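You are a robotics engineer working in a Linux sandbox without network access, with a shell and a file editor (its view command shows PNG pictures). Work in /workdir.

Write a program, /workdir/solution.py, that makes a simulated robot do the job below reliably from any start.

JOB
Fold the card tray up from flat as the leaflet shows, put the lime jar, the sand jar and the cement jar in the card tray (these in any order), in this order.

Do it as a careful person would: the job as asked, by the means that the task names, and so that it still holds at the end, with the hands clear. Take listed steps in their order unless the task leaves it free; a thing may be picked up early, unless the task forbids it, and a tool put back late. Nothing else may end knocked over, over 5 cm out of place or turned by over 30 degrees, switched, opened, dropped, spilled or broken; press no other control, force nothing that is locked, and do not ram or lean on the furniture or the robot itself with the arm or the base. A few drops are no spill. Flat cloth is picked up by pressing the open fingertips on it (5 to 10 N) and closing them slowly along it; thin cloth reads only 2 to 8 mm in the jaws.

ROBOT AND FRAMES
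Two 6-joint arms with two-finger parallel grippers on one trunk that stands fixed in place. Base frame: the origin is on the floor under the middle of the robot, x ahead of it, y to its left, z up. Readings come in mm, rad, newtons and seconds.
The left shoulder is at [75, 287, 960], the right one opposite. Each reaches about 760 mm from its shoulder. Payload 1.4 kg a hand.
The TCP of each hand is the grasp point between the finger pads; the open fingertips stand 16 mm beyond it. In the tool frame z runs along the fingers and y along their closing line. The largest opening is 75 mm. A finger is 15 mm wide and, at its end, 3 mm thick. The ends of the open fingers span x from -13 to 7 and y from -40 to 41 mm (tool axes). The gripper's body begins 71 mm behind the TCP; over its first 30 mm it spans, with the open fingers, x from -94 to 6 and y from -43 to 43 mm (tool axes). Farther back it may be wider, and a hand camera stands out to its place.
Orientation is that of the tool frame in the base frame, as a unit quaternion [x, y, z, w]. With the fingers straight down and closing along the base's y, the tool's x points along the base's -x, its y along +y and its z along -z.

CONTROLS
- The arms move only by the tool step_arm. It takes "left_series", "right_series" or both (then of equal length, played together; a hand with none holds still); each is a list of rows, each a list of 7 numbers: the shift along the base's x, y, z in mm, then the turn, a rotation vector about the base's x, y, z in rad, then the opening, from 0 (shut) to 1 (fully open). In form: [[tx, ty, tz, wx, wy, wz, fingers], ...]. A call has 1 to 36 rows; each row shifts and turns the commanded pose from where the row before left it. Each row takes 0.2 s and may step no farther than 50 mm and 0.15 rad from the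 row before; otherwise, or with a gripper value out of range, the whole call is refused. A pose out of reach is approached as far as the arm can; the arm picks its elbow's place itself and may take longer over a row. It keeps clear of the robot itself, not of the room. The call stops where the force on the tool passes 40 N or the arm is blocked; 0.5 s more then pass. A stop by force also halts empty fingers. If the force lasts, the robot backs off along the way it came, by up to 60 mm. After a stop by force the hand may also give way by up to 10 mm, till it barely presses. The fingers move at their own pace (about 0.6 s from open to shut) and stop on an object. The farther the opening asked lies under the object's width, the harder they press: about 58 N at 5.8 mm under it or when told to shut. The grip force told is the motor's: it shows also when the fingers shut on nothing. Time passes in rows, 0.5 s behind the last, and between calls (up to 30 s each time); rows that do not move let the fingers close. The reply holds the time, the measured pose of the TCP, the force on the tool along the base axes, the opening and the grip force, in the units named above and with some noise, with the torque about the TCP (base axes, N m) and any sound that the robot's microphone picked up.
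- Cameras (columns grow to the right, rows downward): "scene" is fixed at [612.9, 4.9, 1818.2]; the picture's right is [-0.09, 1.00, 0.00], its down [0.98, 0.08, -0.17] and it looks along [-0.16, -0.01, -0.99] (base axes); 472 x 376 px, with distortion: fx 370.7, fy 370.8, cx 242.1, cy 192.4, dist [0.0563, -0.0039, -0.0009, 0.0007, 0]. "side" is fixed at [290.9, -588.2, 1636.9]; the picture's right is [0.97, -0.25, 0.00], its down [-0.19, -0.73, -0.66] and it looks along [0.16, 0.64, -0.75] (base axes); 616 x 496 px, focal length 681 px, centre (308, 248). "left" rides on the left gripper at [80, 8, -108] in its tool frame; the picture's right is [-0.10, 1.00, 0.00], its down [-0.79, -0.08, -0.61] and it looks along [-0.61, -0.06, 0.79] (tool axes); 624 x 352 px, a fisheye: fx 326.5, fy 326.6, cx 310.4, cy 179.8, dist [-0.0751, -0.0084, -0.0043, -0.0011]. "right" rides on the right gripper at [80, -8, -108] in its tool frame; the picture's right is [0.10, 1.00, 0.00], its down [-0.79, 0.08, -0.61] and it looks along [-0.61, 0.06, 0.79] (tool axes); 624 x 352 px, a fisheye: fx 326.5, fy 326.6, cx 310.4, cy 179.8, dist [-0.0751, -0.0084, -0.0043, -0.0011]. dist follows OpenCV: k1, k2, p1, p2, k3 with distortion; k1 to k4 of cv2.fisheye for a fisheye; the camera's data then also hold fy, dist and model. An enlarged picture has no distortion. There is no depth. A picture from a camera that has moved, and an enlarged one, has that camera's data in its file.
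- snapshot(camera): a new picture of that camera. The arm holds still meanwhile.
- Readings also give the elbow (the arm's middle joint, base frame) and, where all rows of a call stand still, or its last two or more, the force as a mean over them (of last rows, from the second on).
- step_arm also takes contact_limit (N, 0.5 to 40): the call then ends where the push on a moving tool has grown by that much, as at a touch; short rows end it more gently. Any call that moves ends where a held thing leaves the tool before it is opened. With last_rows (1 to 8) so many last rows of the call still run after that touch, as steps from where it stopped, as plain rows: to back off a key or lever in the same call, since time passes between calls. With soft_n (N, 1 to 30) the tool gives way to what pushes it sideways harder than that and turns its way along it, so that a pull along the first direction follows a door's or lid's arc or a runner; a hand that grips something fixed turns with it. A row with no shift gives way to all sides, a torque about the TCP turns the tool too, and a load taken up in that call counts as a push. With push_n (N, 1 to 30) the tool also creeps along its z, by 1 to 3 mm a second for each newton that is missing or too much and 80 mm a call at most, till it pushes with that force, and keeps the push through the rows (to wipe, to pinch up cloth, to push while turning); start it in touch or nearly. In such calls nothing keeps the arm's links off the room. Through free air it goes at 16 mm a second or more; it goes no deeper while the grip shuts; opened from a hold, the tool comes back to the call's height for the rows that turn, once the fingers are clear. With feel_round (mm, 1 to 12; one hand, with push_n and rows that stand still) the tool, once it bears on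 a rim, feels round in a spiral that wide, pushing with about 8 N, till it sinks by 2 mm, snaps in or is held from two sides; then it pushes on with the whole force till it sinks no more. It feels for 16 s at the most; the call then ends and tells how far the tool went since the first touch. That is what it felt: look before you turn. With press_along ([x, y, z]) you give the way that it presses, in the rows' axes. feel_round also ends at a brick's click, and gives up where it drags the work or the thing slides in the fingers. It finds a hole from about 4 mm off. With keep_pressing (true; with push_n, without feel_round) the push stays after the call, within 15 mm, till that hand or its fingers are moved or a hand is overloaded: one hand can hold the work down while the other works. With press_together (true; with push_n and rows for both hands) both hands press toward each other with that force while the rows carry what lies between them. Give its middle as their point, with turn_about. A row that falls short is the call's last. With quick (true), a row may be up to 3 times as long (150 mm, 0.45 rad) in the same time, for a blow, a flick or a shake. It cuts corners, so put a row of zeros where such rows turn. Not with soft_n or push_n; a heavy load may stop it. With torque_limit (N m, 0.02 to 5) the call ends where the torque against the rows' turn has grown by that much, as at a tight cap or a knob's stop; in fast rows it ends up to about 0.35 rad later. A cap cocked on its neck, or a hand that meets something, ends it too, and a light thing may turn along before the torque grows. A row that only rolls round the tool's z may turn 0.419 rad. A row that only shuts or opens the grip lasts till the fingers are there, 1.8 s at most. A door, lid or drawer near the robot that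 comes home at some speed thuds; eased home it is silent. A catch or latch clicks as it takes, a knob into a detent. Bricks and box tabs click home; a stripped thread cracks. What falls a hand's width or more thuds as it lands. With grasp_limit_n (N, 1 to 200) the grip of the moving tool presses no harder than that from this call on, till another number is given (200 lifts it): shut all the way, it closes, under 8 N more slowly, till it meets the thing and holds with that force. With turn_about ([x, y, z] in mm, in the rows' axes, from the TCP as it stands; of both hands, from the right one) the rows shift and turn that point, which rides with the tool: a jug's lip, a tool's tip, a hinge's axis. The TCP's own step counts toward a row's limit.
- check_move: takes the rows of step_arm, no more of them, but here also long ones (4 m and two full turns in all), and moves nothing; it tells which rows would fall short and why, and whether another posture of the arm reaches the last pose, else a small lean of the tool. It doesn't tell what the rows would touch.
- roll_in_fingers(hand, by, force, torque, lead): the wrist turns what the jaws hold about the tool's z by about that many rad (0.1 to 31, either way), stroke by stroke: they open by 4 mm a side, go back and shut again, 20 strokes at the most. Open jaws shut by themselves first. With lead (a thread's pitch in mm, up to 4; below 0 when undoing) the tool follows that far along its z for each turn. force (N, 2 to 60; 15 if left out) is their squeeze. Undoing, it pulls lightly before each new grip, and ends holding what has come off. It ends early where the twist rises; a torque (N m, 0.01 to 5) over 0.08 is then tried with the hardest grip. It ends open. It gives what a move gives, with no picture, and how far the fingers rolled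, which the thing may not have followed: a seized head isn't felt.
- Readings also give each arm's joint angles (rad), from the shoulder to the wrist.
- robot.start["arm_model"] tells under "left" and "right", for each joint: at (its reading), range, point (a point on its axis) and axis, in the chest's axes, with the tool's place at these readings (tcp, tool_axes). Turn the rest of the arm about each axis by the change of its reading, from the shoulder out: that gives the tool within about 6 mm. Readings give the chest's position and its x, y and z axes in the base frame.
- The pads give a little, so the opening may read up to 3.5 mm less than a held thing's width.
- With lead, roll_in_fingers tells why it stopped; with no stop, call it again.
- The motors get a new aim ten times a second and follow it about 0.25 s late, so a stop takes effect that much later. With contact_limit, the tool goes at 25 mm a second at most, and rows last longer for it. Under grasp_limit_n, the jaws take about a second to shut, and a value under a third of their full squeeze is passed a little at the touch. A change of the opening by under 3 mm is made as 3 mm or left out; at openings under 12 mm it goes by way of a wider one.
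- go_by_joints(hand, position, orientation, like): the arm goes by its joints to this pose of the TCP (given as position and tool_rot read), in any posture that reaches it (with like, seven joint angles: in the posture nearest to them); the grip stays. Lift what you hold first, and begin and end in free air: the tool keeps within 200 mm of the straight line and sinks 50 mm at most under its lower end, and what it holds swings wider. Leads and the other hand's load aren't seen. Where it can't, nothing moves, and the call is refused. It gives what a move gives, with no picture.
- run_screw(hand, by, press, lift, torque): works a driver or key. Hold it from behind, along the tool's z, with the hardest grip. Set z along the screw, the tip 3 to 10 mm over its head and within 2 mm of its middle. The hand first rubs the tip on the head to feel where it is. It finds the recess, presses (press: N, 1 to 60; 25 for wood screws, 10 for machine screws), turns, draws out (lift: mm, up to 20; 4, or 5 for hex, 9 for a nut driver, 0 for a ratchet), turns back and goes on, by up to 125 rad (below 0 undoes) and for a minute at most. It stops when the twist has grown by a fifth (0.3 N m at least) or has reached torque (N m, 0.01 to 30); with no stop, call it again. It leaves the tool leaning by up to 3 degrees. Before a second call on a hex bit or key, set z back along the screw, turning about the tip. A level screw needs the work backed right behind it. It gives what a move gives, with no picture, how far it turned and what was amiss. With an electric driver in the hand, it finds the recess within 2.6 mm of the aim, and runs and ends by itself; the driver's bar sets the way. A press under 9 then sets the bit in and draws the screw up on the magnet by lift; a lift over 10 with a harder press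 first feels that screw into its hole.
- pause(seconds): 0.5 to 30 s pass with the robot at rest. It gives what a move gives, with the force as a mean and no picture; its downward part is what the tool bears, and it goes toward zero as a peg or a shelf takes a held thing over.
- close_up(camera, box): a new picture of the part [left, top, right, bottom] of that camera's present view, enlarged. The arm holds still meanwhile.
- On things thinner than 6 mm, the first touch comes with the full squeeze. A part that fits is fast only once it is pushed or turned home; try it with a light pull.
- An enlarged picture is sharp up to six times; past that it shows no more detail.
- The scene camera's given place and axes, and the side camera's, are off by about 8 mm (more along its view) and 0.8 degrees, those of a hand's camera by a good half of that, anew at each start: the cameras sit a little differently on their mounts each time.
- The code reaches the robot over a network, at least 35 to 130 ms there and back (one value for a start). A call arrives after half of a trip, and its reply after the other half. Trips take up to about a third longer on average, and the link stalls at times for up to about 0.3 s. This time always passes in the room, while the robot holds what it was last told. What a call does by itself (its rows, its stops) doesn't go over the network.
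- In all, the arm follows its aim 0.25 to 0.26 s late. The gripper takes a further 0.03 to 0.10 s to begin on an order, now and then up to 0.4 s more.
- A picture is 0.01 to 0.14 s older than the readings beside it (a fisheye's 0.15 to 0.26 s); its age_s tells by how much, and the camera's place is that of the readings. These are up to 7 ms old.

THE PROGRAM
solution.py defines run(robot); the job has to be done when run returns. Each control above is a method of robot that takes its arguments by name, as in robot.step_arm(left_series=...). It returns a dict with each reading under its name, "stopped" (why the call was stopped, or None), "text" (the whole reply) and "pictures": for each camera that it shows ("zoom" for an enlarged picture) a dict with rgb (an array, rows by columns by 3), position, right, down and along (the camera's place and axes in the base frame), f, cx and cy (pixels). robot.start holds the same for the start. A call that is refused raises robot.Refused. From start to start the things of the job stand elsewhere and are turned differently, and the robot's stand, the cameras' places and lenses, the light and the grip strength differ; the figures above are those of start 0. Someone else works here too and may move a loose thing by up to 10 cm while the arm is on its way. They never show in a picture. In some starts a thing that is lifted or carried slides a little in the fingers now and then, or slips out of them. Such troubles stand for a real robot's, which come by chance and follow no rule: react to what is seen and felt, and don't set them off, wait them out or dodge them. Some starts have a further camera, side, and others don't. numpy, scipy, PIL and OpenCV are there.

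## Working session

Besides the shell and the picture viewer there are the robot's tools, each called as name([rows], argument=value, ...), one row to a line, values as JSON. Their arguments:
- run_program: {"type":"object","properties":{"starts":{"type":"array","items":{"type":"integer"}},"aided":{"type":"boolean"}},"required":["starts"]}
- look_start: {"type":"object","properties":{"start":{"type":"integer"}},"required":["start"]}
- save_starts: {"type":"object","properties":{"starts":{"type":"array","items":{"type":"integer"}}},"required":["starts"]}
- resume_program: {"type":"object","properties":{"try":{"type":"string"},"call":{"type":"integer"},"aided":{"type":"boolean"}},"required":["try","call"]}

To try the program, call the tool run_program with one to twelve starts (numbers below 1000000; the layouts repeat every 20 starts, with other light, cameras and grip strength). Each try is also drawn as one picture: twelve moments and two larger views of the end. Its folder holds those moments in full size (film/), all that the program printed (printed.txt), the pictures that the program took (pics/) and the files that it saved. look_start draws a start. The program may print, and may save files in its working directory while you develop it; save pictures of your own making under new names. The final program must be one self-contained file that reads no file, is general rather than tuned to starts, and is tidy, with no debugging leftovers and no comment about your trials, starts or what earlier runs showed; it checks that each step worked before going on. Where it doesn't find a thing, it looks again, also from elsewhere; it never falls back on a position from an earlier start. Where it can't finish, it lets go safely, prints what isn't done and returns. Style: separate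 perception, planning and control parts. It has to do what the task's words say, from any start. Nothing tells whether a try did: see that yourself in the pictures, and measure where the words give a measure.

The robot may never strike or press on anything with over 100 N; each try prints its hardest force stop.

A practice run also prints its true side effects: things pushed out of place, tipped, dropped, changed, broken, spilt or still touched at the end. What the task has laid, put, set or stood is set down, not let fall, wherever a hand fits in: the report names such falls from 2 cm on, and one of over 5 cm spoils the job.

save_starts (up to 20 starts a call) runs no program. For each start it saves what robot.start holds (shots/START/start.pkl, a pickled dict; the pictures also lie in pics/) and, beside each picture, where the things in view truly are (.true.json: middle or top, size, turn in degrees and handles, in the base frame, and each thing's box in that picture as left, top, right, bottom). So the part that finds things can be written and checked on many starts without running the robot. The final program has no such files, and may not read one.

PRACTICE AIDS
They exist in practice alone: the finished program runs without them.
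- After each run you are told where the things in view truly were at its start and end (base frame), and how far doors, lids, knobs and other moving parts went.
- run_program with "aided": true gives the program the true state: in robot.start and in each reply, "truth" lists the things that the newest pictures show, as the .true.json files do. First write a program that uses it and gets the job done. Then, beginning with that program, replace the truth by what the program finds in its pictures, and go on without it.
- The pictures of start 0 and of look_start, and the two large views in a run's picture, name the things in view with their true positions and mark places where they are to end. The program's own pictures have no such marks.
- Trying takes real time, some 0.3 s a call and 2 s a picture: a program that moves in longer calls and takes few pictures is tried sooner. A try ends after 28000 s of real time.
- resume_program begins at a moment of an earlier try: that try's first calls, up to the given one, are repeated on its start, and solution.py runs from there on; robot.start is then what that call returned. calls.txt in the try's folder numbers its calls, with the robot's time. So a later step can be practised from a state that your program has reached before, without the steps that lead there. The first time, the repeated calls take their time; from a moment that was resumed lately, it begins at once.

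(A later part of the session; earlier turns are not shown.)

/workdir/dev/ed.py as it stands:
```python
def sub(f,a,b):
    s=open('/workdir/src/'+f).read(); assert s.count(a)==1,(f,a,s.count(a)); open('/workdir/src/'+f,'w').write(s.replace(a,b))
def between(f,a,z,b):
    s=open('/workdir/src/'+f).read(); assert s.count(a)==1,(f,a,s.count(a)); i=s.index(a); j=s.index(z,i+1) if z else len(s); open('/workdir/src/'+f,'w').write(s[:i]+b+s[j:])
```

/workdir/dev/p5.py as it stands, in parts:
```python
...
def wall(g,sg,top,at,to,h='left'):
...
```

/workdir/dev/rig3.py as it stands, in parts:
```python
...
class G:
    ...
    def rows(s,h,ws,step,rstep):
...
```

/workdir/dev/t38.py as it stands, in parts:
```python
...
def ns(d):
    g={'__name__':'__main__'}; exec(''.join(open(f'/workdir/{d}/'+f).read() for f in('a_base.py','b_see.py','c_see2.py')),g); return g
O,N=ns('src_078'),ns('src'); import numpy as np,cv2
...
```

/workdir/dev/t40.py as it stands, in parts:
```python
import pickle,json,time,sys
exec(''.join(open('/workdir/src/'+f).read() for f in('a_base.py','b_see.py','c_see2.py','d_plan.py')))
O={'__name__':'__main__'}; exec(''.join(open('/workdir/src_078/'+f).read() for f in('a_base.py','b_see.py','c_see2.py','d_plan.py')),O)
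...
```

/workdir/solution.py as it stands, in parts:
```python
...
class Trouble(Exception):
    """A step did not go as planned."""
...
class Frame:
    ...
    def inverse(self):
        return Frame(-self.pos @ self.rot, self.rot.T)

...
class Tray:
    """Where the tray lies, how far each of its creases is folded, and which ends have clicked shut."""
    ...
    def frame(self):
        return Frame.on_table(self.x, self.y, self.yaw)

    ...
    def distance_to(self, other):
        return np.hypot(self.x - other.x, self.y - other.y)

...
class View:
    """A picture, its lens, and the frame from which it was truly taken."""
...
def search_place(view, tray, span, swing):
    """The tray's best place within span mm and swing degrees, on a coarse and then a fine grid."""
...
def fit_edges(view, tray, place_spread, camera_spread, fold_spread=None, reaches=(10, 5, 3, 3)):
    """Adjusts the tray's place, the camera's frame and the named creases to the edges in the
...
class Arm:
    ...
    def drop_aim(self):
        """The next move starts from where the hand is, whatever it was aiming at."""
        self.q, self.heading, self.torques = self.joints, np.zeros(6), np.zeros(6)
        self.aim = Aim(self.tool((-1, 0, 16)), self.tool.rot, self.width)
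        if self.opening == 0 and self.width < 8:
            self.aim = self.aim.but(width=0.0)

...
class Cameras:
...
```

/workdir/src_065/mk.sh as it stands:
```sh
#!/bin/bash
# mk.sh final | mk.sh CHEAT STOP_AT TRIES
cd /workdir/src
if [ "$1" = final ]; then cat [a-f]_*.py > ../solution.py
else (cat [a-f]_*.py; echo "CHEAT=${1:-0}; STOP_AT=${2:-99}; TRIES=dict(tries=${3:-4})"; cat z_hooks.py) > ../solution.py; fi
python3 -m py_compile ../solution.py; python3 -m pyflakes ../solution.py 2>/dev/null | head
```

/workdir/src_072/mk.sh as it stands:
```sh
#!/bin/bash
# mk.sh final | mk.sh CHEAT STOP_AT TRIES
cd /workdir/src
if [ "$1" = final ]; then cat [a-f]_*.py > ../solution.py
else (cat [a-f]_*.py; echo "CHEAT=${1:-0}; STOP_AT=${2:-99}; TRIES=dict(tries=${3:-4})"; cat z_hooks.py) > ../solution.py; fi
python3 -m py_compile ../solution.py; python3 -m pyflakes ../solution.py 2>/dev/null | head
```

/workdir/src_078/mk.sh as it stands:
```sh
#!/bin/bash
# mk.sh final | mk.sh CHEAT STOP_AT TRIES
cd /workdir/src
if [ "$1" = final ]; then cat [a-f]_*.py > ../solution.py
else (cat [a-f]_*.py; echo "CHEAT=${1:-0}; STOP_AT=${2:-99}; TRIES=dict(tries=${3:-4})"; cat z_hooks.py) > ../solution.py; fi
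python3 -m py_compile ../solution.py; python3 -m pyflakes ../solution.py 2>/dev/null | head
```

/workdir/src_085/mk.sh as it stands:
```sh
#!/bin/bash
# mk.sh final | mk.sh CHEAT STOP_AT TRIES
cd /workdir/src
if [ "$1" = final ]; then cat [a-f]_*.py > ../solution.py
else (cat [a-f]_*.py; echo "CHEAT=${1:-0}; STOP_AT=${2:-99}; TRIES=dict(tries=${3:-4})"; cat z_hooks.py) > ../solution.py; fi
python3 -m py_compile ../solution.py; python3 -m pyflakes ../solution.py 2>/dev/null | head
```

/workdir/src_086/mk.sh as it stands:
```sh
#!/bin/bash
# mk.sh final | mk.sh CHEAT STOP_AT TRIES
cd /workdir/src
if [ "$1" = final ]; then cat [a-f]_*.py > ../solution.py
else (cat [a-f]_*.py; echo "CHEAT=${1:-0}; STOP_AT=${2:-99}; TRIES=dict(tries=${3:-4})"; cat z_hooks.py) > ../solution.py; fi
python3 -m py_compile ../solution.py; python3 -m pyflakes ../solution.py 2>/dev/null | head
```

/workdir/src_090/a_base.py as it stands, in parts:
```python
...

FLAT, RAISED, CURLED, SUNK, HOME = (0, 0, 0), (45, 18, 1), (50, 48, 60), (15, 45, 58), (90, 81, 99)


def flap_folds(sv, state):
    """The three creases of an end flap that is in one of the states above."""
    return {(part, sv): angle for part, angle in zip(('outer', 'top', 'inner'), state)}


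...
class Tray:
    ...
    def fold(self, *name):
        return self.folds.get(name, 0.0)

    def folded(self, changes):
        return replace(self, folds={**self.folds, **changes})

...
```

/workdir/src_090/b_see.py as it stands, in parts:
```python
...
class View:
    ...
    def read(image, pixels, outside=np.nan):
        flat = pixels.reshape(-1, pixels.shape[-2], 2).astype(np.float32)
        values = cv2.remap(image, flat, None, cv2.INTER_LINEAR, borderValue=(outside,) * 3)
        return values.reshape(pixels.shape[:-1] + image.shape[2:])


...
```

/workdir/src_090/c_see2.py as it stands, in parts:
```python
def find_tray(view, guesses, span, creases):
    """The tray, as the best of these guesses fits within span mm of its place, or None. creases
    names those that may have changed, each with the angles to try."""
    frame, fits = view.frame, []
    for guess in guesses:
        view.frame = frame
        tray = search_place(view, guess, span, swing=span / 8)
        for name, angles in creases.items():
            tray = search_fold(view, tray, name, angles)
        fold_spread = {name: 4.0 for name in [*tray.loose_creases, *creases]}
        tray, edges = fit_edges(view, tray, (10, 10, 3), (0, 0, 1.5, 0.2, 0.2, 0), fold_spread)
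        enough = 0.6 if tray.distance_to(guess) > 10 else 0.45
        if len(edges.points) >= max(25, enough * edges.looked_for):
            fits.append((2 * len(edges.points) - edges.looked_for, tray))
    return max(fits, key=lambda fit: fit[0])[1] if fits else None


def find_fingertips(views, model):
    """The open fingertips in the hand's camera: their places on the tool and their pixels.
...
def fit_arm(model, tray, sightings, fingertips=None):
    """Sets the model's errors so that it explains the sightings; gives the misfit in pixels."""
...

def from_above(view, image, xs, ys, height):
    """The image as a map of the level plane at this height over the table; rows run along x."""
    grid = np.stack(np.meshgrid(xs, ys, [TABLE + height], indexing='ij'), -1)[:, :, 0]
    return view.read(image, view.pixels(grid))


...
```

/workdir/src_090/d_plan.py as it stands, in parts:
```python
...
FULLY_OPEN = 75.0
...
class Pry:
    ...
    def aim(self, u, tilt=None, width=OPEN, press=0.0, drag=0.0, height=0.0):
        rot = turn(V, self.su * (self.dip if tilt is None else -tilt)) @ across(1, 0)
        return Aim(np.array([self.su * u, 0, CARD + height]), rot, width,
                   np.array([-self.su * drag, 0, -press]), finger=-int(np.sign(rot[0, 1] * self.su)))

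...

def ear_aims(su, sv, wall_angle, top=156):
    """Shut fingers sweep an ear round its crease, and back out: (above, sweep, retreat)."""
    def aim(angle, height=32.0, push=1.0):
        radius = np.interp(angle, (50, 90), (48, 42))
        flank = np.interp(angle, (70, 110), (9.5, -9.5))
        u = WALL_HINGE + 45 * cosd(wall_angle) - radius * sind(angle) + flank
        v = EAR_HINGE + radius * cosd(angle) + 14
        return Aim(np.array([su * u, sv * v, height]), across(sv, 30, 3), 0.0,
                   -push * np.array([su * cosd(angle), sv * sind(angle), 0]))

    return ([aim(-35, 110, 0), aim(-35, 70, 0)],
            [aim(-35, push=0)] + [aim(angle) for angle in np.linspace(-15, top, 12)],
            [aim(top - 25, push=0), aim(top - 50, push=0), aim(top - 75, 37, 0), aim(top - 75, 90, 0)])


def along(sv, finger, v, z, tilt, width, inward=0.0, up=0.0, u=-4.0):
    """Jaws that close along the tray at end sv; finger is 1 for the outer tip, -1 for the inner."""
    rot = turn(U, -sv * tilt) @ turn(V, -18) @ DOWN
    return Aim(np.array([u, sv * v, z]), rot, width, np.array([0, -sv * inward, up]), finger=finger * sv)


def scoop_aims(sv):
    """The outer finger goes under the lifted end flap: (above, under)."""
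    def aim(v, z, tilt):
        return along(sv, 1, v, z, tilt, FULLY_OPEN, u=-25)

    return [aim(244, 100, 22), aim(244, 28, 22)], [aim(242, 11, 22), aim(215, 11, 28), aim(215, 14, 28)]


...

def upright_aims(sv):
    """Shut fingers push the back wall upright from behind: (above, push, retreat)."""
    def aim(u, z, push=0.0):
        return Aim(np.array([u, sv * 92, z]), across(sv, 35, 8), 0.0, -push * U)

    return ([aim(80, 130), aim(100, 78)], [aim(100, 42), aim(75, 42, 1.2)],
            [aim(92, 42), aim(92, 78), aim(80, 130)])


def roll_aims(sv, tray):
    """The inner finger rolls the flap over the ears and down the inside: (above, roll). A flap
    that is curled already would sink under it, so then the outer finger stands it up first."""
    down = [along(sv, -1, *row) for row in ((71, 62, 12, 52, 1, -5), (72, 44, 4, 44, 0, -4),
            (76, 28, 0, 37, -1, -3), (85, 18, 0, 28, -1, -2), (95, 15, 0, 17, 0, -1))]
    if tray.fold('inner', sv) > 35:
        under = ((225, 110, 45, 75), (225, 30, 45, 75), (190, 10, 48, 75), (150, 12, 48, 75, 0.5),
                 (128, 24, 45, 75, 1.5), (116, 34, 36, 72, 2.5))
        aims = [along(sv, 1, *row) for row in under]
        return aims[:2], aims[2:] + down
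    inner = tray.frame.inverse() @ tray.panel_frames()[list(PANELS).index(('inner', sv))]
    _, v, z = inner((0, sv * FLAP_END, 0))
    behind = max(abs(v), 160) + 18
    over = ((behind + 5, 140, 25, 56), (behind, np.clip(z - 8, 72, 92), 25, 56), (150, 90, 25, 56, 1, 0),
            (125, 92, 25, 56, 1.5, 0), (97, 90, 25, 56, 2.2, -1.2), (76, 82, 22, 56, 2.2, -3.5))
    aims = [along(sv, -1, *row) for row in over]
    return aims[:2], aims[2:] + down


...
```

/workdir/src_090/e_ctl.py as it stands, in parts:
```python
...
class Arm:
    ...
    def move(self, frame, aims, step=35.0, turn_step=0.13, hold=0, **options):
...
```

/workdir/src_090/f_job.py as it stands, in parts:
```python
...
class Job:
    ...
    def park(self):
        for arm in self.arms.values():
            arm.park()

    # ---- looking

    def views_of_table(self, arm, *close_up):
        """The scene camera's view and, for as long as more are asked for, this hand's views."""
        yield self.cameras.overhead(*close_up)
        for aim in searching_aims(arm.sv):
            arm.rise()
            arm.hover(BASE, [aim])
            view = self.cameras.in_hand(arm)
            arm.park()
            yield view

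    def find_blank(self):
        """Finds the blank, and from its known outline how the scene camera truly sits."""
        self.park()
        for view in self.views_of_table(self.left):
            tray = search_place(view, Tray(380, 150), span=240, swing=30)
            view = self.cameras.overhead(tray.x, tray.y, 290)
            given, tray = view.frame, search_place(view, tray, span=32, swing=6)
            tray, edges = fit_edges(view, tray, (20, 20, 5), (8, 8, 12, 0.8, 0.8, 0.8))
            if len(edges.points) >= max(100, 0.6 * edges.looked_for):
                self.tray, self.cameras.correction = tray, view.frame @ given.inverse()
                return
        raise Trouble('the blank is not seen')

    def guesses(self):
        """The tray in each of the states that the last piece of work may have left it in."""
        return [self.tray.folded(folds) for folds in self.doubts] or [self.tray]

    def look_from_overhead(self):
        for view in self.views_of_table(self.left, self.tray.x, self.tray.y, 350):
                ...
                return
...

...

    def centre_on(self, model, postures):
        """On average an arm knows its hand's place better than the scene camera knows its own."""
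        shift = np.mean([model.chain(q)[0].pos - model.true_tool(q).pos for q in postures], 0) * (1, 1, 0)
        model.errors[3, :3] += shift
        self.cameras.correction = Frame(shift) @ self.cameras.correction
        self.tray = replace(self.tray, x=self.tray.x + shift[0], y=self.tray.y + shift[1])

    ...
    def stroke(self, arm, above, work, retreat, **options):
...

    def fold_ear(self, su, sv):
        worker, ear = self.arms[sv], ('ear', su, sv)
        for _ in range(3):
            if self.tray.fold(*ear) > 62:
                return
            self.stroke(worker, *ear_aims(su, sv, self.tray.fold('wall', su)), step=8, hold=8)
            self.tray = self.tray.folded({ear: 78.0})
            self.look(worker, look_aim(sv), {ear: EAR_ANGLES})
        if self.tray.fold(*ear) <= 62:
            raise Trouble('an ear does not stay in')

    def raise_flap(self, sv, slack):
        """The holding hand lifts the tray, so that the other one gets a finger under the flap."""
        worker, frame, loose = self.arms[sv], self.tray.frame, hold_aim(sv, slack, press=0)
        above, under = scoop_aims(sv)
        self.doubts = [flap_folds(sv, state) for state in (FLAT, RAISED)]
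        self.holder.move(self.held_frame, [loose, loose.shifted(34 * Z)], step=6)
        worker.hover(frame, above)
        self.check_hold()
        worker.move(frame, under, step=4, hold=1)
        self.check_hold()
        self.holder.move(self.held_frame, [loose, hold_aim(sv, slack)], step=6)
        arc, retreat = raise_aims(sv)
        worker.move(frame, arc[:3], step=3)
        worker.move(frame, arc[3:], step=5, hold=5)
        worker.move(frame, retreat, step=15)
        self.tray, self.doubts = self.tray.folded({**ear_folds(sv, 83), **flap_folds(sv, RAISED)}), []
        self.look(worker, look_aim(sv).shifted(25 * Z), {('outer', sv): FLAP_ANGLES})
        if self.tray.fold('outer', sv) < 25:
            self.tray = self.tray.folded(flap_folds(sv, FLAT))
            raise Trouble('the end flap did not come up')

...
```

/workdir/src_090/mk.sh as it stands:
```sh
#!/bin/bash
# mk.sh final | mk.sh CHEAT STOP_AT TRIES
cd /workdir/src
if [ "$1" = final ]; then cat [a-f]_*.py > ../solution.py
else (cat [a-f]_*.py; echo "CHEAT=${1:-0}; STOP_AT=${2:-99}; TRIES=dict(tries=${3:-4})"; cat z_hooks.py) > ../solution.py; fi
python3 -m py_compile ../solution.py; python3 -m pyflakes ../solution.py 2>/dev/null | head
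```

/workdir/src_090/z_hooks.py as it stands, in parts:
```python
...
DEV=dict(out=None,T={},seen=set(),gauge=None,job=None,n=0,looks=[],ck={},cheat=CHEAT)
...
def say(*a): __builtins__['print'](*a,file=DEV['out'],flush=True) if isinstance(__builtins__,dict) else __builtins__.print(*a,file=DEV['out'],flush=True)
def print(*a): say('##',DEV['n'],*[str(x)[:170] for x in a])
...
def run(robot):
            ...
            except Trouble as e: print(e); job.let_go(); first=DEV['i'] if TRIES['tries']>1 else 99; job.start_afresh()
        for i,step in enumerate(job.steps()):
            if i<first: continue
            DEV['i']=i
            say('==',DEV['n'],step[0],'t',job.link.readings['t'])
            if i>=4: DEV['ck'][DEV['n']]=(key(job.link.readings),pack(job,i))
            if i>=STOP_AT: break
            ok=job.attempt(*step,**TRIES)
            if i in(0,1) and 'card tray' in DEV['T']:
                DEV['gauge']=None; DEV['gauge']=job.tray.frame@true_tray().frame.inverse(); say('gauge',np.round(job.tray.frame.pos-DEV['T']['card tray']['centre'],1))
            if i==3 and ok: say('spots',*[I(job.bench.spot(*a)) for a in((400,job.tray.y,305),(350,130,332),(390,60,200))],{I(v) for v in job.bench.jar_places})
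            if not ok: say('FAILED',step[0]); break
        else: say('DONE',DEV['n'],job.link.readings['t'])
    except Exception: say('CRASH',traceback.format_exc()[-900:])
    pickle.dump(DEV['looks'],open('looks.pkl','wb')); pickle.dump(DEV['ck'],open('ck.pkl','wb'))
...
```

```bash
cd /workdir && awk '/== .* make up the left end/{f=1} f' runs/090_start212/out.txt | grep -E "fold_ear|^L" | head -12 | sed 's/ r[a-z]*=[-0-9?]*//g; s/| tray//' | cut -c1-140; python3 - <<'EOF'
import glob,re
for d in sorted(glob.glob('runs/0[789]*start*/out.txt')):
    L=open(d).read().split('\n'); rows=[l for l in L if ' raise_flap ' in l]
    if len(rows)<14 or 'resumed' in L[0]: continue
    o=[]
    for k,s in((0,'r'),(7,'l')):
        g=lambda l,n: (re.search(rf' {s}{n}=(-?\d+)',l) or [0,'0'])[1]
        o.append(f"{g(rows[k],'fe')},{g(rows[k],'be')}>{g(rows[k+4],'o')}/{g(rows[k+4],'t')}")
    print(d[5:17].rstrip('/ou'),*o,end=' | ')
EOF
```

```text
L 302 [391,63,0] F=91 B=88 lbe=-16 | err [ 0.2  3.2 -0.3] F=91 B=88 lbe=-17
L 310 [389,58,0] F=91 B=89 lbe=-17 | err [-1.6 -1.  -0.3] F=91 B=88 lbe=-17
 . 311 fold_ear l [101,159,68] d[-3,1,-2] F[-2,0,-2] w0.0/46  [2,1,0,0] F=91 B=88 lbe=-17
 . 314 fold_ear l [41,78,34] d[1,-3,2] F[3,0,0] w0.0/46  [2,1,0,0] F=90 B=89 lbe=147
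 . 315 fold_ear l [31,125,92] d[3,-1,2] F[-1,1,0] w0.0/46  [2,1,0,0] F=90 B=89? lbe=81
L 318 [390,57,0] F=91 B=90 lbe=76 | err [-0.8 -2.  -0.4] F=90 B=89 lbe=81
 . 319 fold_ear l [-105,158,66] d[-2,0,-4] F[0,0,-1] w0.0/46  [1,2,0,0] F=90 B=89 lbe=81?
 . 323 fold_ear l [-33,79,37] d[7,-2,5] F[-2,0,0] w0.0/46  [1,2,0,0] F=90 B=89? lfe=140 lbe=81
 . 324 fold_ear l [-24,127,94] d[4,1,4] F[2,1,2] w0.0/46  [1,2,0,0] F=90 B=89? lfe=77 lbe=81
L 327 [390,59,1] F=90 B=90 lfe=75 lbe=76 | err [-1.  -0.3  0.1] F=90 B=89 lfe=77 lbe=81
L 338 [390,55,0] F=90 B=90 lfe=82 lbe=82 lo=7 lt=24 li=7 | err [-1.8 -3.4 -0.5] F=90 B=89 lfe=77 lbe=81 lo=5? lt=36
L 348 [395,59,1] F=90 B=90 lfe=82 lbe=83 lo=8 lt=5 li=4 | err [-0.2  1.8  0.2] F=90? B=89? lfe=77 lbe=81 lo=5 lt=36
072_start0 80,80>48/9 79,82>46/11 | 072_start1 81,81>50/8 80,82>46/10 | 072_start12 81,80>48/9 81,83>47/9 | 072_start14 81,80>47/9 81,81>46/10 | 072_start3 80,80>50/8 79,80>42/20 | 072_start4 80,81>47/9 79,81>45/11 | 072_start5 80,81>50/8 79,81>44/13 | 072_start6 82,79>46/10 79,82>46/13 | 074_start100 78,80>48/9 83,81>47/9 | 074_start107 81,80>47/9 80,82>45/10 | 074_start108 82,80>49/9 79,83>45/13 | 074_start109 83,82>49/8 81,81>46/10 | 074_start110 80,81>47/9 80,82>45/10 | 074_start113 82,81>48/9 80,79>45/13 | 074_start116 82,81>47/10 79,81>44/14 | 074_start118 82,80>48/9 82,80>46/10 | 086_start121 82,80>48/9 81,82>46/10 | 086_start122 80,80>47/10 79,81>44/16 | 086_start123 81,80>51/8 78,80>40/23 | 086_start124 81,81>47/9 80,81>47/10 | 086_start125 82,79>48/9 78,80>39/25 | 086_start126 81,80>48/9 79,81>44/14 | 086_start131 80,82>48/9 81,80>48/9 | 086_start132 82,79>48/9 81,84>47/9 | 086_start134 82,80>47/10 78,82>45/14 | 086_start135 80,81>49/9 79,81>44/13 | 090_start210 82,80>49/9 81,83>45/10 | 090_start211 80,78>46/9 83,81>46/10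 | 090_start212 81,81>47/9 77,81>20/51 | 090_start213 81,80>50/8 81,79>23/40 | 090_start214 81,81>49/9 80,82>46/11 | 090_start215 82,82>50/8 80,84>47/9 | 090_start216 81,80>50/8 80,82>49/9 | 090_start218 81,80>47/9 80,80>46/10 | 090_start219 80,80>48/9 79,82>43/16 | 090_start225 80,80>50/8 78,81>43/18 | 090_start245 81,79>49/8 79,81>43/18 | 
```

```bash
cd /workdir && cat > /tmp/e.py <<'EOF'
exec(open('dev/ed.py').read())
sub('a_base.py', """FLAT, RAISED, CURLED, SUNK, HOME = (0, 0, 0), (45, 18, 1), (50, 48, 60), (15, 45, 58), (90, 81, 99)
""", """FLAT, BENT, RAISED = (0, 0, 0), (7, 35, 0), (45, 18, 1)
CURLED, SUNK, HOME = (50, 48, 60), (15, 45, 58), (90, 81, 99)
""")
sub('d_plan.py', "def ear_aims(su, sv, wall_angle, top=156):", "def ear_aims(su, sv, wall_angle, top):")
sub('d_plan.py', """            [aim(top - 25, push=0), aim(top - 50, push=0), aim(top - 75, 37, 0), aim(top - 75, 90, 0)])
""", """            [aim(131, push=0), aim(106, push=0), aim(81, 37, 0), aim(81, 90, 0)])
""")
between('d_plan.py', "def scoop_aims(sv):", "def upright_aims(sv):", '''UNDER_OUTER_WALL = ((225, 110, 45, 75), (225, 30, 45, 75), (190, 10, 48, 75), (150, 12, 48, 75, 0.5),
                    (128, 24, 45, 75, 1.5), (116, 34, 36, 72, 2.5))


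def raise_aims(sv, tray):
    """The outer finger goes under the lifted end flap, swings it up and, on a wide arc, creases the
    wall top: (above, under, swing, arc, retreat). A flap that is bent there already is too limp to
    be swung by its far edge, so then the finger goes in as far as the outer wall."""
    if tray.fold('top', sv) > 15:
        start = [along(sv, 1, *row) for row in (*UNDER_OUTER_WALL, (135, 66, 28, 75, 1.5))]
        above, under, swing = start[:2], start[2:4], start[4:]
    else:
        start = [along(sv, 1, v, z, tilt, FULLY_OPEN, u=-25) for v, z, tilt in
                 ((244, 100, 22), (244, 28, 22), (242, 11, 22), (215, 11, 28), (215, 14, 28))]
        above, under = start[:2], start[2:]
        swing = [along(sv, 1, *row) for row in ((208, 37, 27, 75, 1.0, 0.8, -25),
                 (191, 63, 25, 75, 1.2, 0.7, -20), (167, 82, 25, 75, 1.4, 0.5, -15))]
    arc = ((140, 90, 25, 75, 1.6, 0, -10), (115, 90, 25, 75, 1.8, 0, -8),
           (95, 87, 25, 60, 2.2, -1, -8), (78, 80, 25, 50, 2, -3, -8))
    retreat = ((100, 95, 25, 60), (135, 100, 25, 75), (180, 105, 25, 75), (190, 150, 25, 75))
    return (above, under, swing, [along(sv, 1, *row) for row in arc],
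            [along(sv, 1, *row, u=-8) for row in retreat])


''')
sub('d_plan.py', """        under = ((225, 110, 45, 75), (225, 30, 45, 75), (190, 10, 48, 75), (150, 12, 48, 75, 0.5),
                 (128, 24, 45, 75, 1.5), (116, 34, 36, 72, 2.5))
        aims = [along(sv, 1, *row) for row in under]
""", """        aims = [along(sv, 1, *row) for row in UNDER_OUTER_WALL]
""")
sub('f_job.py', """        worker, ear = self.arms[sv], ('ear', su, sv)
        for _ in range(3):
            if self.tray.fold(*ear) > 62:
                return
            self.stroke(worker, *ear_aims(su, sv, self.tray.fold('wall', su)), step=8, hold=8)
""", """        \"\"\"Once an end is shut the walls no longer give, and an ear that stands out would jam the flap.\"\"\"
        worker, ear, top = self.arms[sv], ('ear', su, sv), 170 if self.tray.closed else 156
        for _ in range(3):
            if self.tray.fold(*ear) > 62:
                return
            self.stroke(worker, *ear_aims(su, sv, self.tray.fold('wall', su), top), step=8, hold=8)
""")
sub('f_job.py', """        above, under = scoop_aims(sv)
        self.doubts = [flap_folds(sv, state) for state in (FLAT, RAISED)]
""", """        above, under, swing, arc, retreat = raise_aims(sv, self.tray)
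        self.doubts = [flap_folds(sv, state) for state in (FLAT, BENT, RAISED)]
""")
sub('f_job.py', """        arc, retreat = raise_aims(sv)
        worker.move(frame, arc[:3], step=3)
        worker.move(frame, arc[3:], step=5, hold=5)
""", """        worker.move(frame, swing, step=3)
        worker.move(frame, arc, step=5, hold=5)
""")
sub('f_job.py', """            self.tray = self.tray.folded(flap_folds(sv, FLAT))
""", """            self.tray = self.tray.folded(flap_folds(sv, BENT))
""")
EOF
python3 /tmp/e.py && bash src/mk.sh 0 8 4 && cat > dev/le.sh <<'EOF'
#!/bin/bash
# le.sh RUN: left-end rows
for d in /workdir/runs/$1*; do echo "-- $(basename $d)"; awk '/== .* make up the left end/{f=1} /== .* put the jars/{f=0} f' $d/out.txt | grep -E "${2:-fold_ear|raise_flap|^L|##|heard|STOP.*force}" | sed 's/ r[a-z]*=[-0-9?]*//g; s/| tray//; s/ w[0-9.]*\/[0-9]*//' | cut -c1-130; done
EOF
```

```text
(no output)
```

resume_program(try="090_start212", call=290, aided=true)

```text
start 212: the program ran to its end; ended at 615 s after 63 calls; force stops 0; side effects: keep box front is still touched; picture: runs/096_start212/film.png
truly, at the start (base frame, mm): card tray middle [415.0, 180.0, 741.0], turned -90.0 degrees; lime jar middle [579.0, -124.0, 777.0], turned 106.0 degrees; card tray inside top [419.0, 180.0, 743.0], turned -90.0 degrees; sand jar middle [500.0, -146.0, 777.0], turned 106.0 degrees; cement jar middle [421.0, -168.0, 777.0], turned 106.0 degrees; card tray front wall middle [319.0, 180.0, 741.0], turned to 0.0 degrees (shut 90.0, open 0.0); card tray right front ear middle [321.0, 45.0, 741.0], turned to 0.0 degrees (shut 90.0, open 0.0); card tray right outer wall middle [415.0, 42.0, 741.0], turned to 0.0 degrees (shut 90.0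, open 0.0); card tray back wall middle [511.0, 180.0, 741.0], turned to 0.0 degrees (shut 90.0, open 0.0); card tray left front ear middle [321.0, 315.0, 741.0], turned to 0.0 degrees (shut 90.0, open 0.0); card tray right wall top middle [415.0, 10.0, 741.0], turned to 0.0 degrees (shut 90.0, open 0.0); card tray left outer wall middle [415.0, 318.0, 741.0], turned to 0.0 degrees (shut 90.0, open 0.0); card tray right back ear middle [509.0, 45.0, 741.0], turned to 0.0 degrees (shut 90.0, open 0.0); card tray right inner wall middle [415.0, -22.0, 741.0], turned to 0.0 degrees (shut 90.0, open 0.0); card tray left wall top middle [415.0, 350.0, 741.0], turned to 0.0 degrees (shut 90.0, open 0.0); card tray left back ear middle [509.0, 315.0, 741.0], turned to 0.0 degrees (shut 90.0, open 0.0)
truly, at the end (base frame, mm): card tray middle [388.0, 61.0, 742.0], turned -90.0 degrees; lime jar middle [579.0, -124.0, 777.0], turned 106.0 degrees; card tray inside top [392.0, 61.0, 743.0], turned -90.0 degrees; sand jar middle [500.0, -146.0, 777.0], turned 106.0 degrees; cement jar middle [421.0, -168.0, 777.0], turned 106.0 degrees; card tray right front ear middle [351.0, -44.0, 769.0], turned to 89.6 degrees (shut 90.0, open 0.0); card tray right inner wall middle [387.0, -41.0, 772.0], turned to 98.3 degrees (shut 90.0, open 0.0); card tray right outer wall middle [387.0, -48.0, 771.0], turned to 89.6 degrees (shut 90.0, open 0.0); card tray right wall top middle [387.0, -45.0, 800.0], turned to 80.9 degrees (shut 90.0, open 0.0); card tray front wall middle [322.0, 61.0, 771.0], turned to 90.6 degrees (shut 90.0, open 0.0); card tray right back ear middle [424.0, -45.0, 770.0], turned to 89.6 degrees (shut 90.0, open 0.0); card tray back wall middle [455.0, 60.0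, 771.0], turned to 89.4 degrees (shut 90.0, open 0.0); card tray left front ear middle [352.0, 166.0, 769.0], turned to 89.6 degrees (shut 90.0, open 0.0); card tray left inner wall middle [388.0, 162.0, 772.0], turned to 94.8 degrees (shut 90.0, open 0.0); card tray left outer wall middle [388.0, 169.0, 771.0], turned to 89.5 degrees (shut 90.0, open 0.0); card tray left wall top middle [388.0, 166.0, 800.0], turned to 84.4 degrees (shut 90.0, open 0.0)
truly, parts that move: card tray front wall turns from 90 (shut) to 0 (open) degrees: 0 at the start, 0 to 129.5 on the way, 90.6 at the end; card tray right front ear turns from 90 (shut) to 0 (open) degrees: 0 at the start, 0 to 147.1 on the way, 89.6 at the end; card tray right outer wall turns from 90 (shut) to 0 (open) degrees: 0 at the start, 0 to 91.1 on the way, 89.6 at the end; card tray back wall turns from 90 (shut) to 0 (open) degrees: 0 at the start, 0 to 153.2 on the way, 89.4 at the end; card tray left front ear turns from 90 (shut) to 0 (open) degrees: 0 at the start, 0 to 158.1 on the way, 89.6 at the end; card tray right wall top turns from 90 (shut) to 0 (open) degrees: 0 at the start, -0.1 to 94.4 on the way, 80.9 at the end; card tray left outer wall turns from 90 (shut) to 0 (open) degrees: 0 at the start, 0 to 90.4 on the way, 89.5 at the end; card tray right back ear turns from 90 (shut) to 0 (open) degrees: 0 at the start, -44.7 to 147 on the way, 89.6 at the end
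```

```bash
cd /workdir && bash dev/le.sh 091
```

```text
-- 091*awk: fatal: cannot open file `/workdir/runs/091*/out.txt' for reading: No such file or directory
```

```bash
cd /workdir && bash dev/le.sh 096; bash dev/le.sh 096 "raise_flap|heard" >/dev/null; for s in 213; do grep "left end" runs/090_start$s/out.txt | head -1; done
# staged test of the recovery: first ear strokes deliberately short
bash src/mk.sh 0 8 4 && cat >> solution.py <<'EOF'
_ear=ear_aims
def ear_aims(su,sv,w,top): return _ear(su,sv,w,150)
EOF
```

```text
-- 096_start212
L 303 [390,63,0] F=91 B=88 lbe=-17 | err [ 0.1  2.5 -0.3] F=91 B=88 lbe=-17
L 311 [387,59,0] F=91 B=90 lbe=-17 | err [-2.1 -1.5 -0.2] F=90 B=88 lbe=-17
 . 312 fold_ear l [101,158,67] d[-3,0,-3] F[2,0,0]  [2,1,0,0] F=90 B=88 lbe=-17
 . 315 fold_ear l [52,76,34] d[2,-2,2] F[3,-1,0]  [2,0,0,0] F=90 B=89 lbe=162
 . 316 fold_ear l [31,125,93] d[3,-1,3] F[0,0,2]  [2,0,0,0] F=90 B=89? lbe=90
L 319 [387,59,0] F=90 B=90 lbe=76 | err [-1.3 -0.7 -0.3] F=90 B=89 lbe=90
 . 320 fold_ear l [-105,158,67] d[-2,-1,-3] F[-1,1,-1]  [1,1,0,0] F=90 B=89 lbe=90?
 . 323 fold_ear l [-45,75,36] d[5,-3,4] F[-1,1,0]  [1,1,0,0] F=90 B=89? lfe=158 lbe=90
 . 324 fold_ear l [-24,125,94] d[4,-1,4] F[-4,0,1]  [1,1,0,0] F=90 B=89? lfe=87 lbe=90
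L 327 [388,60,1] F=90 B=90 lfe=75 lbe=76 | err [-0.4  0.3  0.3] F=90 B=89 lfe=87 lbe=90
 . 328 raise_flap r [-65,-78,42] d[1,-2,-1] F[-1,-2,2]  [1,1,0,1] F=90 B=89? lfe=87 lbe=90
 . 329 raise_flap l [-26,240,27] d[-1,-4,-1] F[-1,0,-2]  [1,1,0,1] F=90 B=89? lfe=87 lbe=90
 . 332 raise_flap l [-27,218,15] d[-2,3,1] F[0,-1,2]  [1,0,0,1] F=90 B=89? lfe=87 lbe=90
 . 333 raise_flap r [-63,-75,9] d[3,1,0] F[0,0,-14]  [1,1,0,0] F=90 B=89? lfe=87 lbe=90 lo=10 lt=5 li=4
 . 334 raise_flap l [-16,167,83] d[-1,0,1] F[1,0,1]  [2,0,0,0] F=90 B=89? lfe=87 lbe=90 lo=48 lt=8 li=8
 . 335 raise_flap l [-7,81,82] d[1,3,2] F[0,-2,-4]  [2,0,0,0] F=90 B=89? lfe=90 lbe=90 lo=90 lt=48 li=12
 . 336 raise_flap l [-6,192,153] d[2,2,3] F[-1,0,1]  [2,0,0,0] F=90 B=89 lfe=87 lbe=90? lo=48 lt=22
L 339 [388,55,0] F=90 B=89 lfe=83 lbe=83 lo=46 lt=14 li=12 | err [-2.3 -4.7 -0.5] F=90 B=89 lfe=87 lbe=90? lo=48 lt=22
  ! 346 heard: click, click
== 356 make up the left end t 592.8
```

resume_program(try="090_start212", call=290, aided=true)

```text
start 212: the program ran to its end; ended at 691 s after 98 calls; force stops 0; side effects: keep box front is still touched; picture: runs/097_start212/film.png
truly, at the start (base frame, mm): card tray middle [415.0, 180.0, 741.0], turned -90.0 degrees; lime jar middle [579.0, -124.0, 777.0], turned 106.0 degrees; card tray inside top [419.0, 180.0, 743.0], turned -90.0 degrees; sand jar middle [500.0, -146.0, 777.0], turned 106.0 degrees; cement jar middle [421.0, -168.0, 777.0], turned 106.0 degrees; card tray front wall middle [319.0, 180.0, 741.0], turned to 0.0 degrees (shut 90.0, open 0.0); card tray right front ear middle [321.0, 45.0, 741.0], turned to 0.0 degrees (shut 90.0, open 0.0); card tray right outer wall middle [415.0, 42.0, 741.0],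 turned to 0.0 degrees (shut 90.0, open 0.0); card tray back wall middle [511.0, 180.0, 741.0], turned to 0.0 degrees (shut 90.0, open 0.0); card tray left front ear middle [321.0, 315.0, 741.0], turned to 0.0 degrees (shut 90.0, open 0.0); card tray right wall top middle [415.0, 10.0, 741.0], turned to 0.0 degrees (shut 90.0, open 0.0); card tray left outer wall middle [415.0, 318.0, 741.0], turned to 0.0 degrees (shut 90.0, open 0.0); card tray right back ear middle [509.0, 45.0, 741.0], turned to 0.0 degrees (shut 90.0, open 0.0); card tray right inner wall middle [415.0, -22.0, 741.0], turned to 0.0 degrees (shut 90.0, open 0.0); card tray left wall top middle [415.0, 350.0, 741.0], turned to 0.0 degrees (shut 90.0, open 0.0); card tray left back ear middle [509.0, 315.0, 741.0], turned to 0.0 degrees (shut 90.0, open 0.0)
truly, at the end (base frame, mm): card tray middle [395.0, 52.0, 742.0], turned -90.0 degrees; lime jar middle [579.0, -124.0, 777.0], turned 106.0 degrees; card tray inside top [399.0, 52.0, 744.0], turned -90.0 degrees; sand jar middle [500.0, -146.0, 777.0], turned 106.0 degrees; cement jar middle [421.0, -168.0, 777.0], turned 106.0 degrees; card tray right inner wall middle [395.0, -49.0, 773.0], turned to 98.2 degrees (shut 90.0, open 0.0); card tray right outer wall middle [395.0, -56.0, 771.0], turned to 89.6 degrees (shut 90.0, open 0.0); card tray right wall top middle [395.0, -53.0, 801.0], turned to 81.0 degrees (shut 90.0, open 0.0); card tray front wall middle [328.0, 52.0, 771.0], turned to 89.9 degrees (shut 90.0, open 0.0); card tray right back ear middle [432.0, -53.0, 771.0], turned to 89.6 degrees (shut 90.0, open 0.0); card tray back wall middle [462.0, 53.0, 772.0], turned to 89.3 degrees (shut 90.0, open 0.0); card tray left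 front ear middle [357.0, 157.0, 770.0], turned to 89.6 degrees (shut 90.0, open 0.0); card tray left inner wall middle [394.0, 154.0, 773.0], turned to 96.9 degrees (shut 90.0, open 0.0); card tray left outer wall middle [394.0, 161.0, 771.0], turned to 89.6 degrees (shut 90.0, open 0.0); card tray left wall top middle [394.0, 158.0, 801.0], turned to 82.3 degrees (shut 90.0, open 0.0); jar tray middle [500.0, -146.0, 745.0], turned 106.0 degrees
truly, parts that move: card tray front wall turns from 90 (shut) to 0 (open) degrees: 0 at the start, 0 to 90.9 on the way, 89.9 at the end; card tray right front ear turns from 90 (shut) to 0 (open) degrees: 0 at the start, 0 to 0 on the way, 0 at the end; card tray right outer wall turns from 90 (shut) to 0 (open) degrees: 0 at the start, 0 to 89.6 on the way, 89.6 at the end; card tray back wall turns from 90 (shut) to 0 (open) degrees: 0 at the start, 0 to 89.3 on the way, 89.3 at the end; card tray left front ear turns from 90 (shut) to 0 (open) degrees: 0 at the start, 0 to 133.7 on the way, 89.6 at the end; card tray right wall top turns from 90 (shut) to 0 (open) degrees: 0 at the start, 0 to 81 on the way, 81 at the end; card tray left outer wall turns from 90 (shut) to 0 (open) degrees: 0 at the start, -1.4 to 90.1 on the way, 89.6 at the end; card tray right back ear turns from 90 (shut) to 0 (open) degrees: 0 at the start, 0 to 89.6 on the way, 89.6 at the end
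```

```bash
cd /workdir && bash dev/le.sh 097 "raise_flap|^L|##|heard|STOP.*force" | tail -n +6 | head -40
```

```text
 . 329 raise_flap r [-65,-78,42] d[1,-2,-1] F[-1,-1,2]  [2,0,0,0] F=91 B=88 lfe=74 lbe=77
 . 330 raise_flap l [-24,241,27] d[1,-3,-1] F[0,-1,-3]  [2,0,0,0] F=91 B=88 lfe=74 lbe=77
 . 332 raise_flap l [-28,219,14] d[-3,4,0] F[0,-2,2]  [2,0,0,0] F=91 B=88 lfe=74 lbe=77
 . 333 raise_flap r [-64,-75,9] d[2,1,0] F[-3,-2,-14]  [2,0,0,0] F=90 B=88 lfe=74 lbe=77 lo=7 lt=7 li=6
 . 334 raise_flap l [-20,171,81] d[-5,4,-1] F[-3,-1,2]  [3,0,0,0] F=89 B=88 lfe=76 lbe=77 lo=12 lt=65 li=11
 . 335 raise_flap l [-16,74,76] d[-8,-4,-4] F[1,0,-2]  [3,0,0,0] F=90 B=88 lfe=74 lbe=77 lt=29
 . 336 raise_flap l [-8,191,152] d[0,1,2] F[2,1,2]  [3,0,0,0] F=90 B=88 lfe=74 lbe=77 lt=29
L 339 [389,56,0] F=90 B=90 lfe=82 lbe=82 lt=21 li=4 | err [-2.  -2.9 -0.4] F=90 B=88 lfe=74 lbe=77 lt=29
## 339 make up the left end: the end flap did not come up
L 348 [394,59,1] F=90 B=89 lfe=82 lbe=83 lt=31 li=-3 | err [-0.1  0.5 -0.2] F=90? B=88? lfe=73 lbe=77 lt=29
L 351 [393,61,1] F=90 B=89 lfe=82 lbe=83 lt=31 li=-3 | err [-0.3  2.8 -0.2] F=90 B=88 lfe=73 lbe=77 lt=29?
L 359 [392,56,1] F=90 B=90 lfe=83 lbe=84 lt=31 li=-3 | err [-1.8 -2.  -0.2] F=90 B=88 lfe=73 lbe=77 lt=29
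 . 360 raise_flap r [-64,-75,44] d[1,0,1] F[3,3,0]  [2,1,0,1] F=90 B=88 lfe=73 lbe=77 lt=29
 . 361 raise_flap l [-5,226,25] d[-1,1,-5] F[-1,0,-2]  [2,-1,0,1] F=90 B=88 lfe=73 lbe=77 lt=28
 . 363 raise_flap l [-2,153,15] d[2,3,3] F[-1,-2,0]  [1,-11,-1,3] F=90 B=88 lfe=88 lbe=77 lt=37 li=3
 . 364 raise_flap r [-62,-75,12] d[3,0,3] F[1,2,-16]  [4,-2,0,0] F=89 B=88 lfe=74 lbe=77 lo=13 lt=31
 . 365 raise_flap l [-4,134,67] d[0,-1,1] F[1,-1,2]  [6,-6,-1,1] F=90 B=88 lfe=88 lbe=86 lo=60 lt=30
 . 366 raise_flap l [-6,71,83] d[2,-7,3] F[1,-2,-3]  [6,-6,-1,0] F=90 B=88 lfe=89 lbe=89 lo=83 lt=63 li=9
 . 367 raise_flap l [-7,189,151] d[1,-1,1] F[1,0,2]  [6,-6,-1,0] F=90 B=88 lfe=86 lbe=84 lo=40 lt=32
L 371 [395,47,1] F=90 B=88 lfe=82 lbe=83 lo=39 lt=22 li=15 | err [-2.5 -2.9  0.3] F=90 B=88 lfe=86 lbe=84 lo=40 lt=32
  ! 382 heard: click, click
```

```bash
cd /workdir && cat > /tmp/e.py <<'EOF'
exec(open('dev/ed.py').read())
sub('f_job.py', "170 if self.tray.closed else 156", "167 if self.tray.closed else 156")
sub('c_see2.py', "def find_tray(view, guesses, span, creases):", '''def find_flat_blank(view, guess, camera_spread):
    """The blank near this guess, or None. Its known outline also corrects the view's frame."""
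    tray, edges = fit_edges(view, search_place(view, guess, span=32, swing=6), (20, 20, 5), camera_spread)
    return tray if len(edges.points) >= max(100, 0.6 * edges.looked_for) else None


def find_tray(view, guesses, span, creases):''')
between('f_job.py', "    def find_blank(self):", "    def guesses(self):", '''    def find_blank(self):
        """Finds the blank, and from it how the scene camera truly sits. If that camera doesn't
        show it, a hand's view has to do."""
        self.park()
        for by_hand, view in enumerate(self.views_of_table(self.left)):
            guess = search_place(view, Tray(380, 150), span=240, swing=30)
            close_up = self.cameras.overhead(guess.x, guess.y, 290)
            given = close_up.frame
            self.tray = find_flat_blank(close_up, guess, (8, 8, 12, 0.8, 0.8, 0.8))
            if self.tray:
                self.cameras.correction = close_up.frame @ given.inverse()
            elif by_hand:
                self.tray = find_flat_blank(view, guess, (10, 10, 10, 4, 4, 4))
            if self.tray:
                return
        raise Trouble('the blank is not seen')

''')
between('f_job.py', """        arm.park()
        self.look_from_overhead()
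        if len(sightings) < 6""", "    def centre_on(", '''        arm.park()
        if len(sightings) < 6 or not fit_arm_finally(model, tray, sightings, views) or self.blank_has_moved():
            model.errors = model.USUAL_ERRORS.copy()
            raise Trouble('too few views of the blank agree')
        if arm is self.left:
            self.centre_on(model, [seen.q for seen in sightings])
        arm.drop_aim()

    def blank_has_moved(self):
        before = self.tray
        self.look_from_overhead()
        now, self.tray = self.tray, before
        return now.distance_to(before) > 8

''')
sub('c_see2.py', "def from_above(view, image, xs, ys, height):", '''def settle_arm(model, tray, sightings, views):
    """Fits the model to the fingertips as well, without the worst sighting if that stands out.
    Tells whether the sightings agree."""
    fingertips = find_fingertips(views, model)
    misfits = fit_arm(model, tray, sightings, fingertips)
    if misfits.max() > 2.5:
        worst = sightings[misfits.argmax()]
        misfits = fit_arm(model, tray, [seen for seen in sightings if seen is not worst], fingertips)
    return misfits.max() < 3.5


def from_above(view, image, xs, ys, height):''')
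sub('f_job.py', "not fit_arm_finally(model", "not settle_arm(model")
sub('z_hooks.py', "if i in(0,1) and 'card tray' in DEV['T']:", "if ok and i in(0,1) and 'card tray' in DEV['T']:")
sub('z_hooks.py', "say('gauge',np.round(job.tray.frame.pos-DEV['T']['card tray']['centre'],1))", "say('gauge',np.round(job.tray.frame.pos-DEV['T']['card tray']['centre'],1),round(job.tray.yaw-DEV['T']['card tray']['yaw']-90,1))")
EOF
python3 /tmp/e.py && bash src/mk.sh 0 99 4 && awk 'length>108{print FILENAME": "FNR": "$0}' src/[a-f]_*.py; cat >> solution.py <<'EOF'
_run=run
def run(robot):
    # staged test: on these starts every scene picture is washed out
    _over=Cameras.overhead
    def overhead(self,*a):
        v=_over(self,*a); p=dict(DEV['pic']); p['rgb']=np.full_like(p['rgb'],254)-np.random.randint(0,2,p['rgb'].shape).astype(p['rgb'].dtype); return View(p,v.frame)
    if np.median(robot.start['pictures']['scene']['rgb'])<190: Cameras.overhead=overhead
    _run(robot)
EOF
```

```text
(no output)
```

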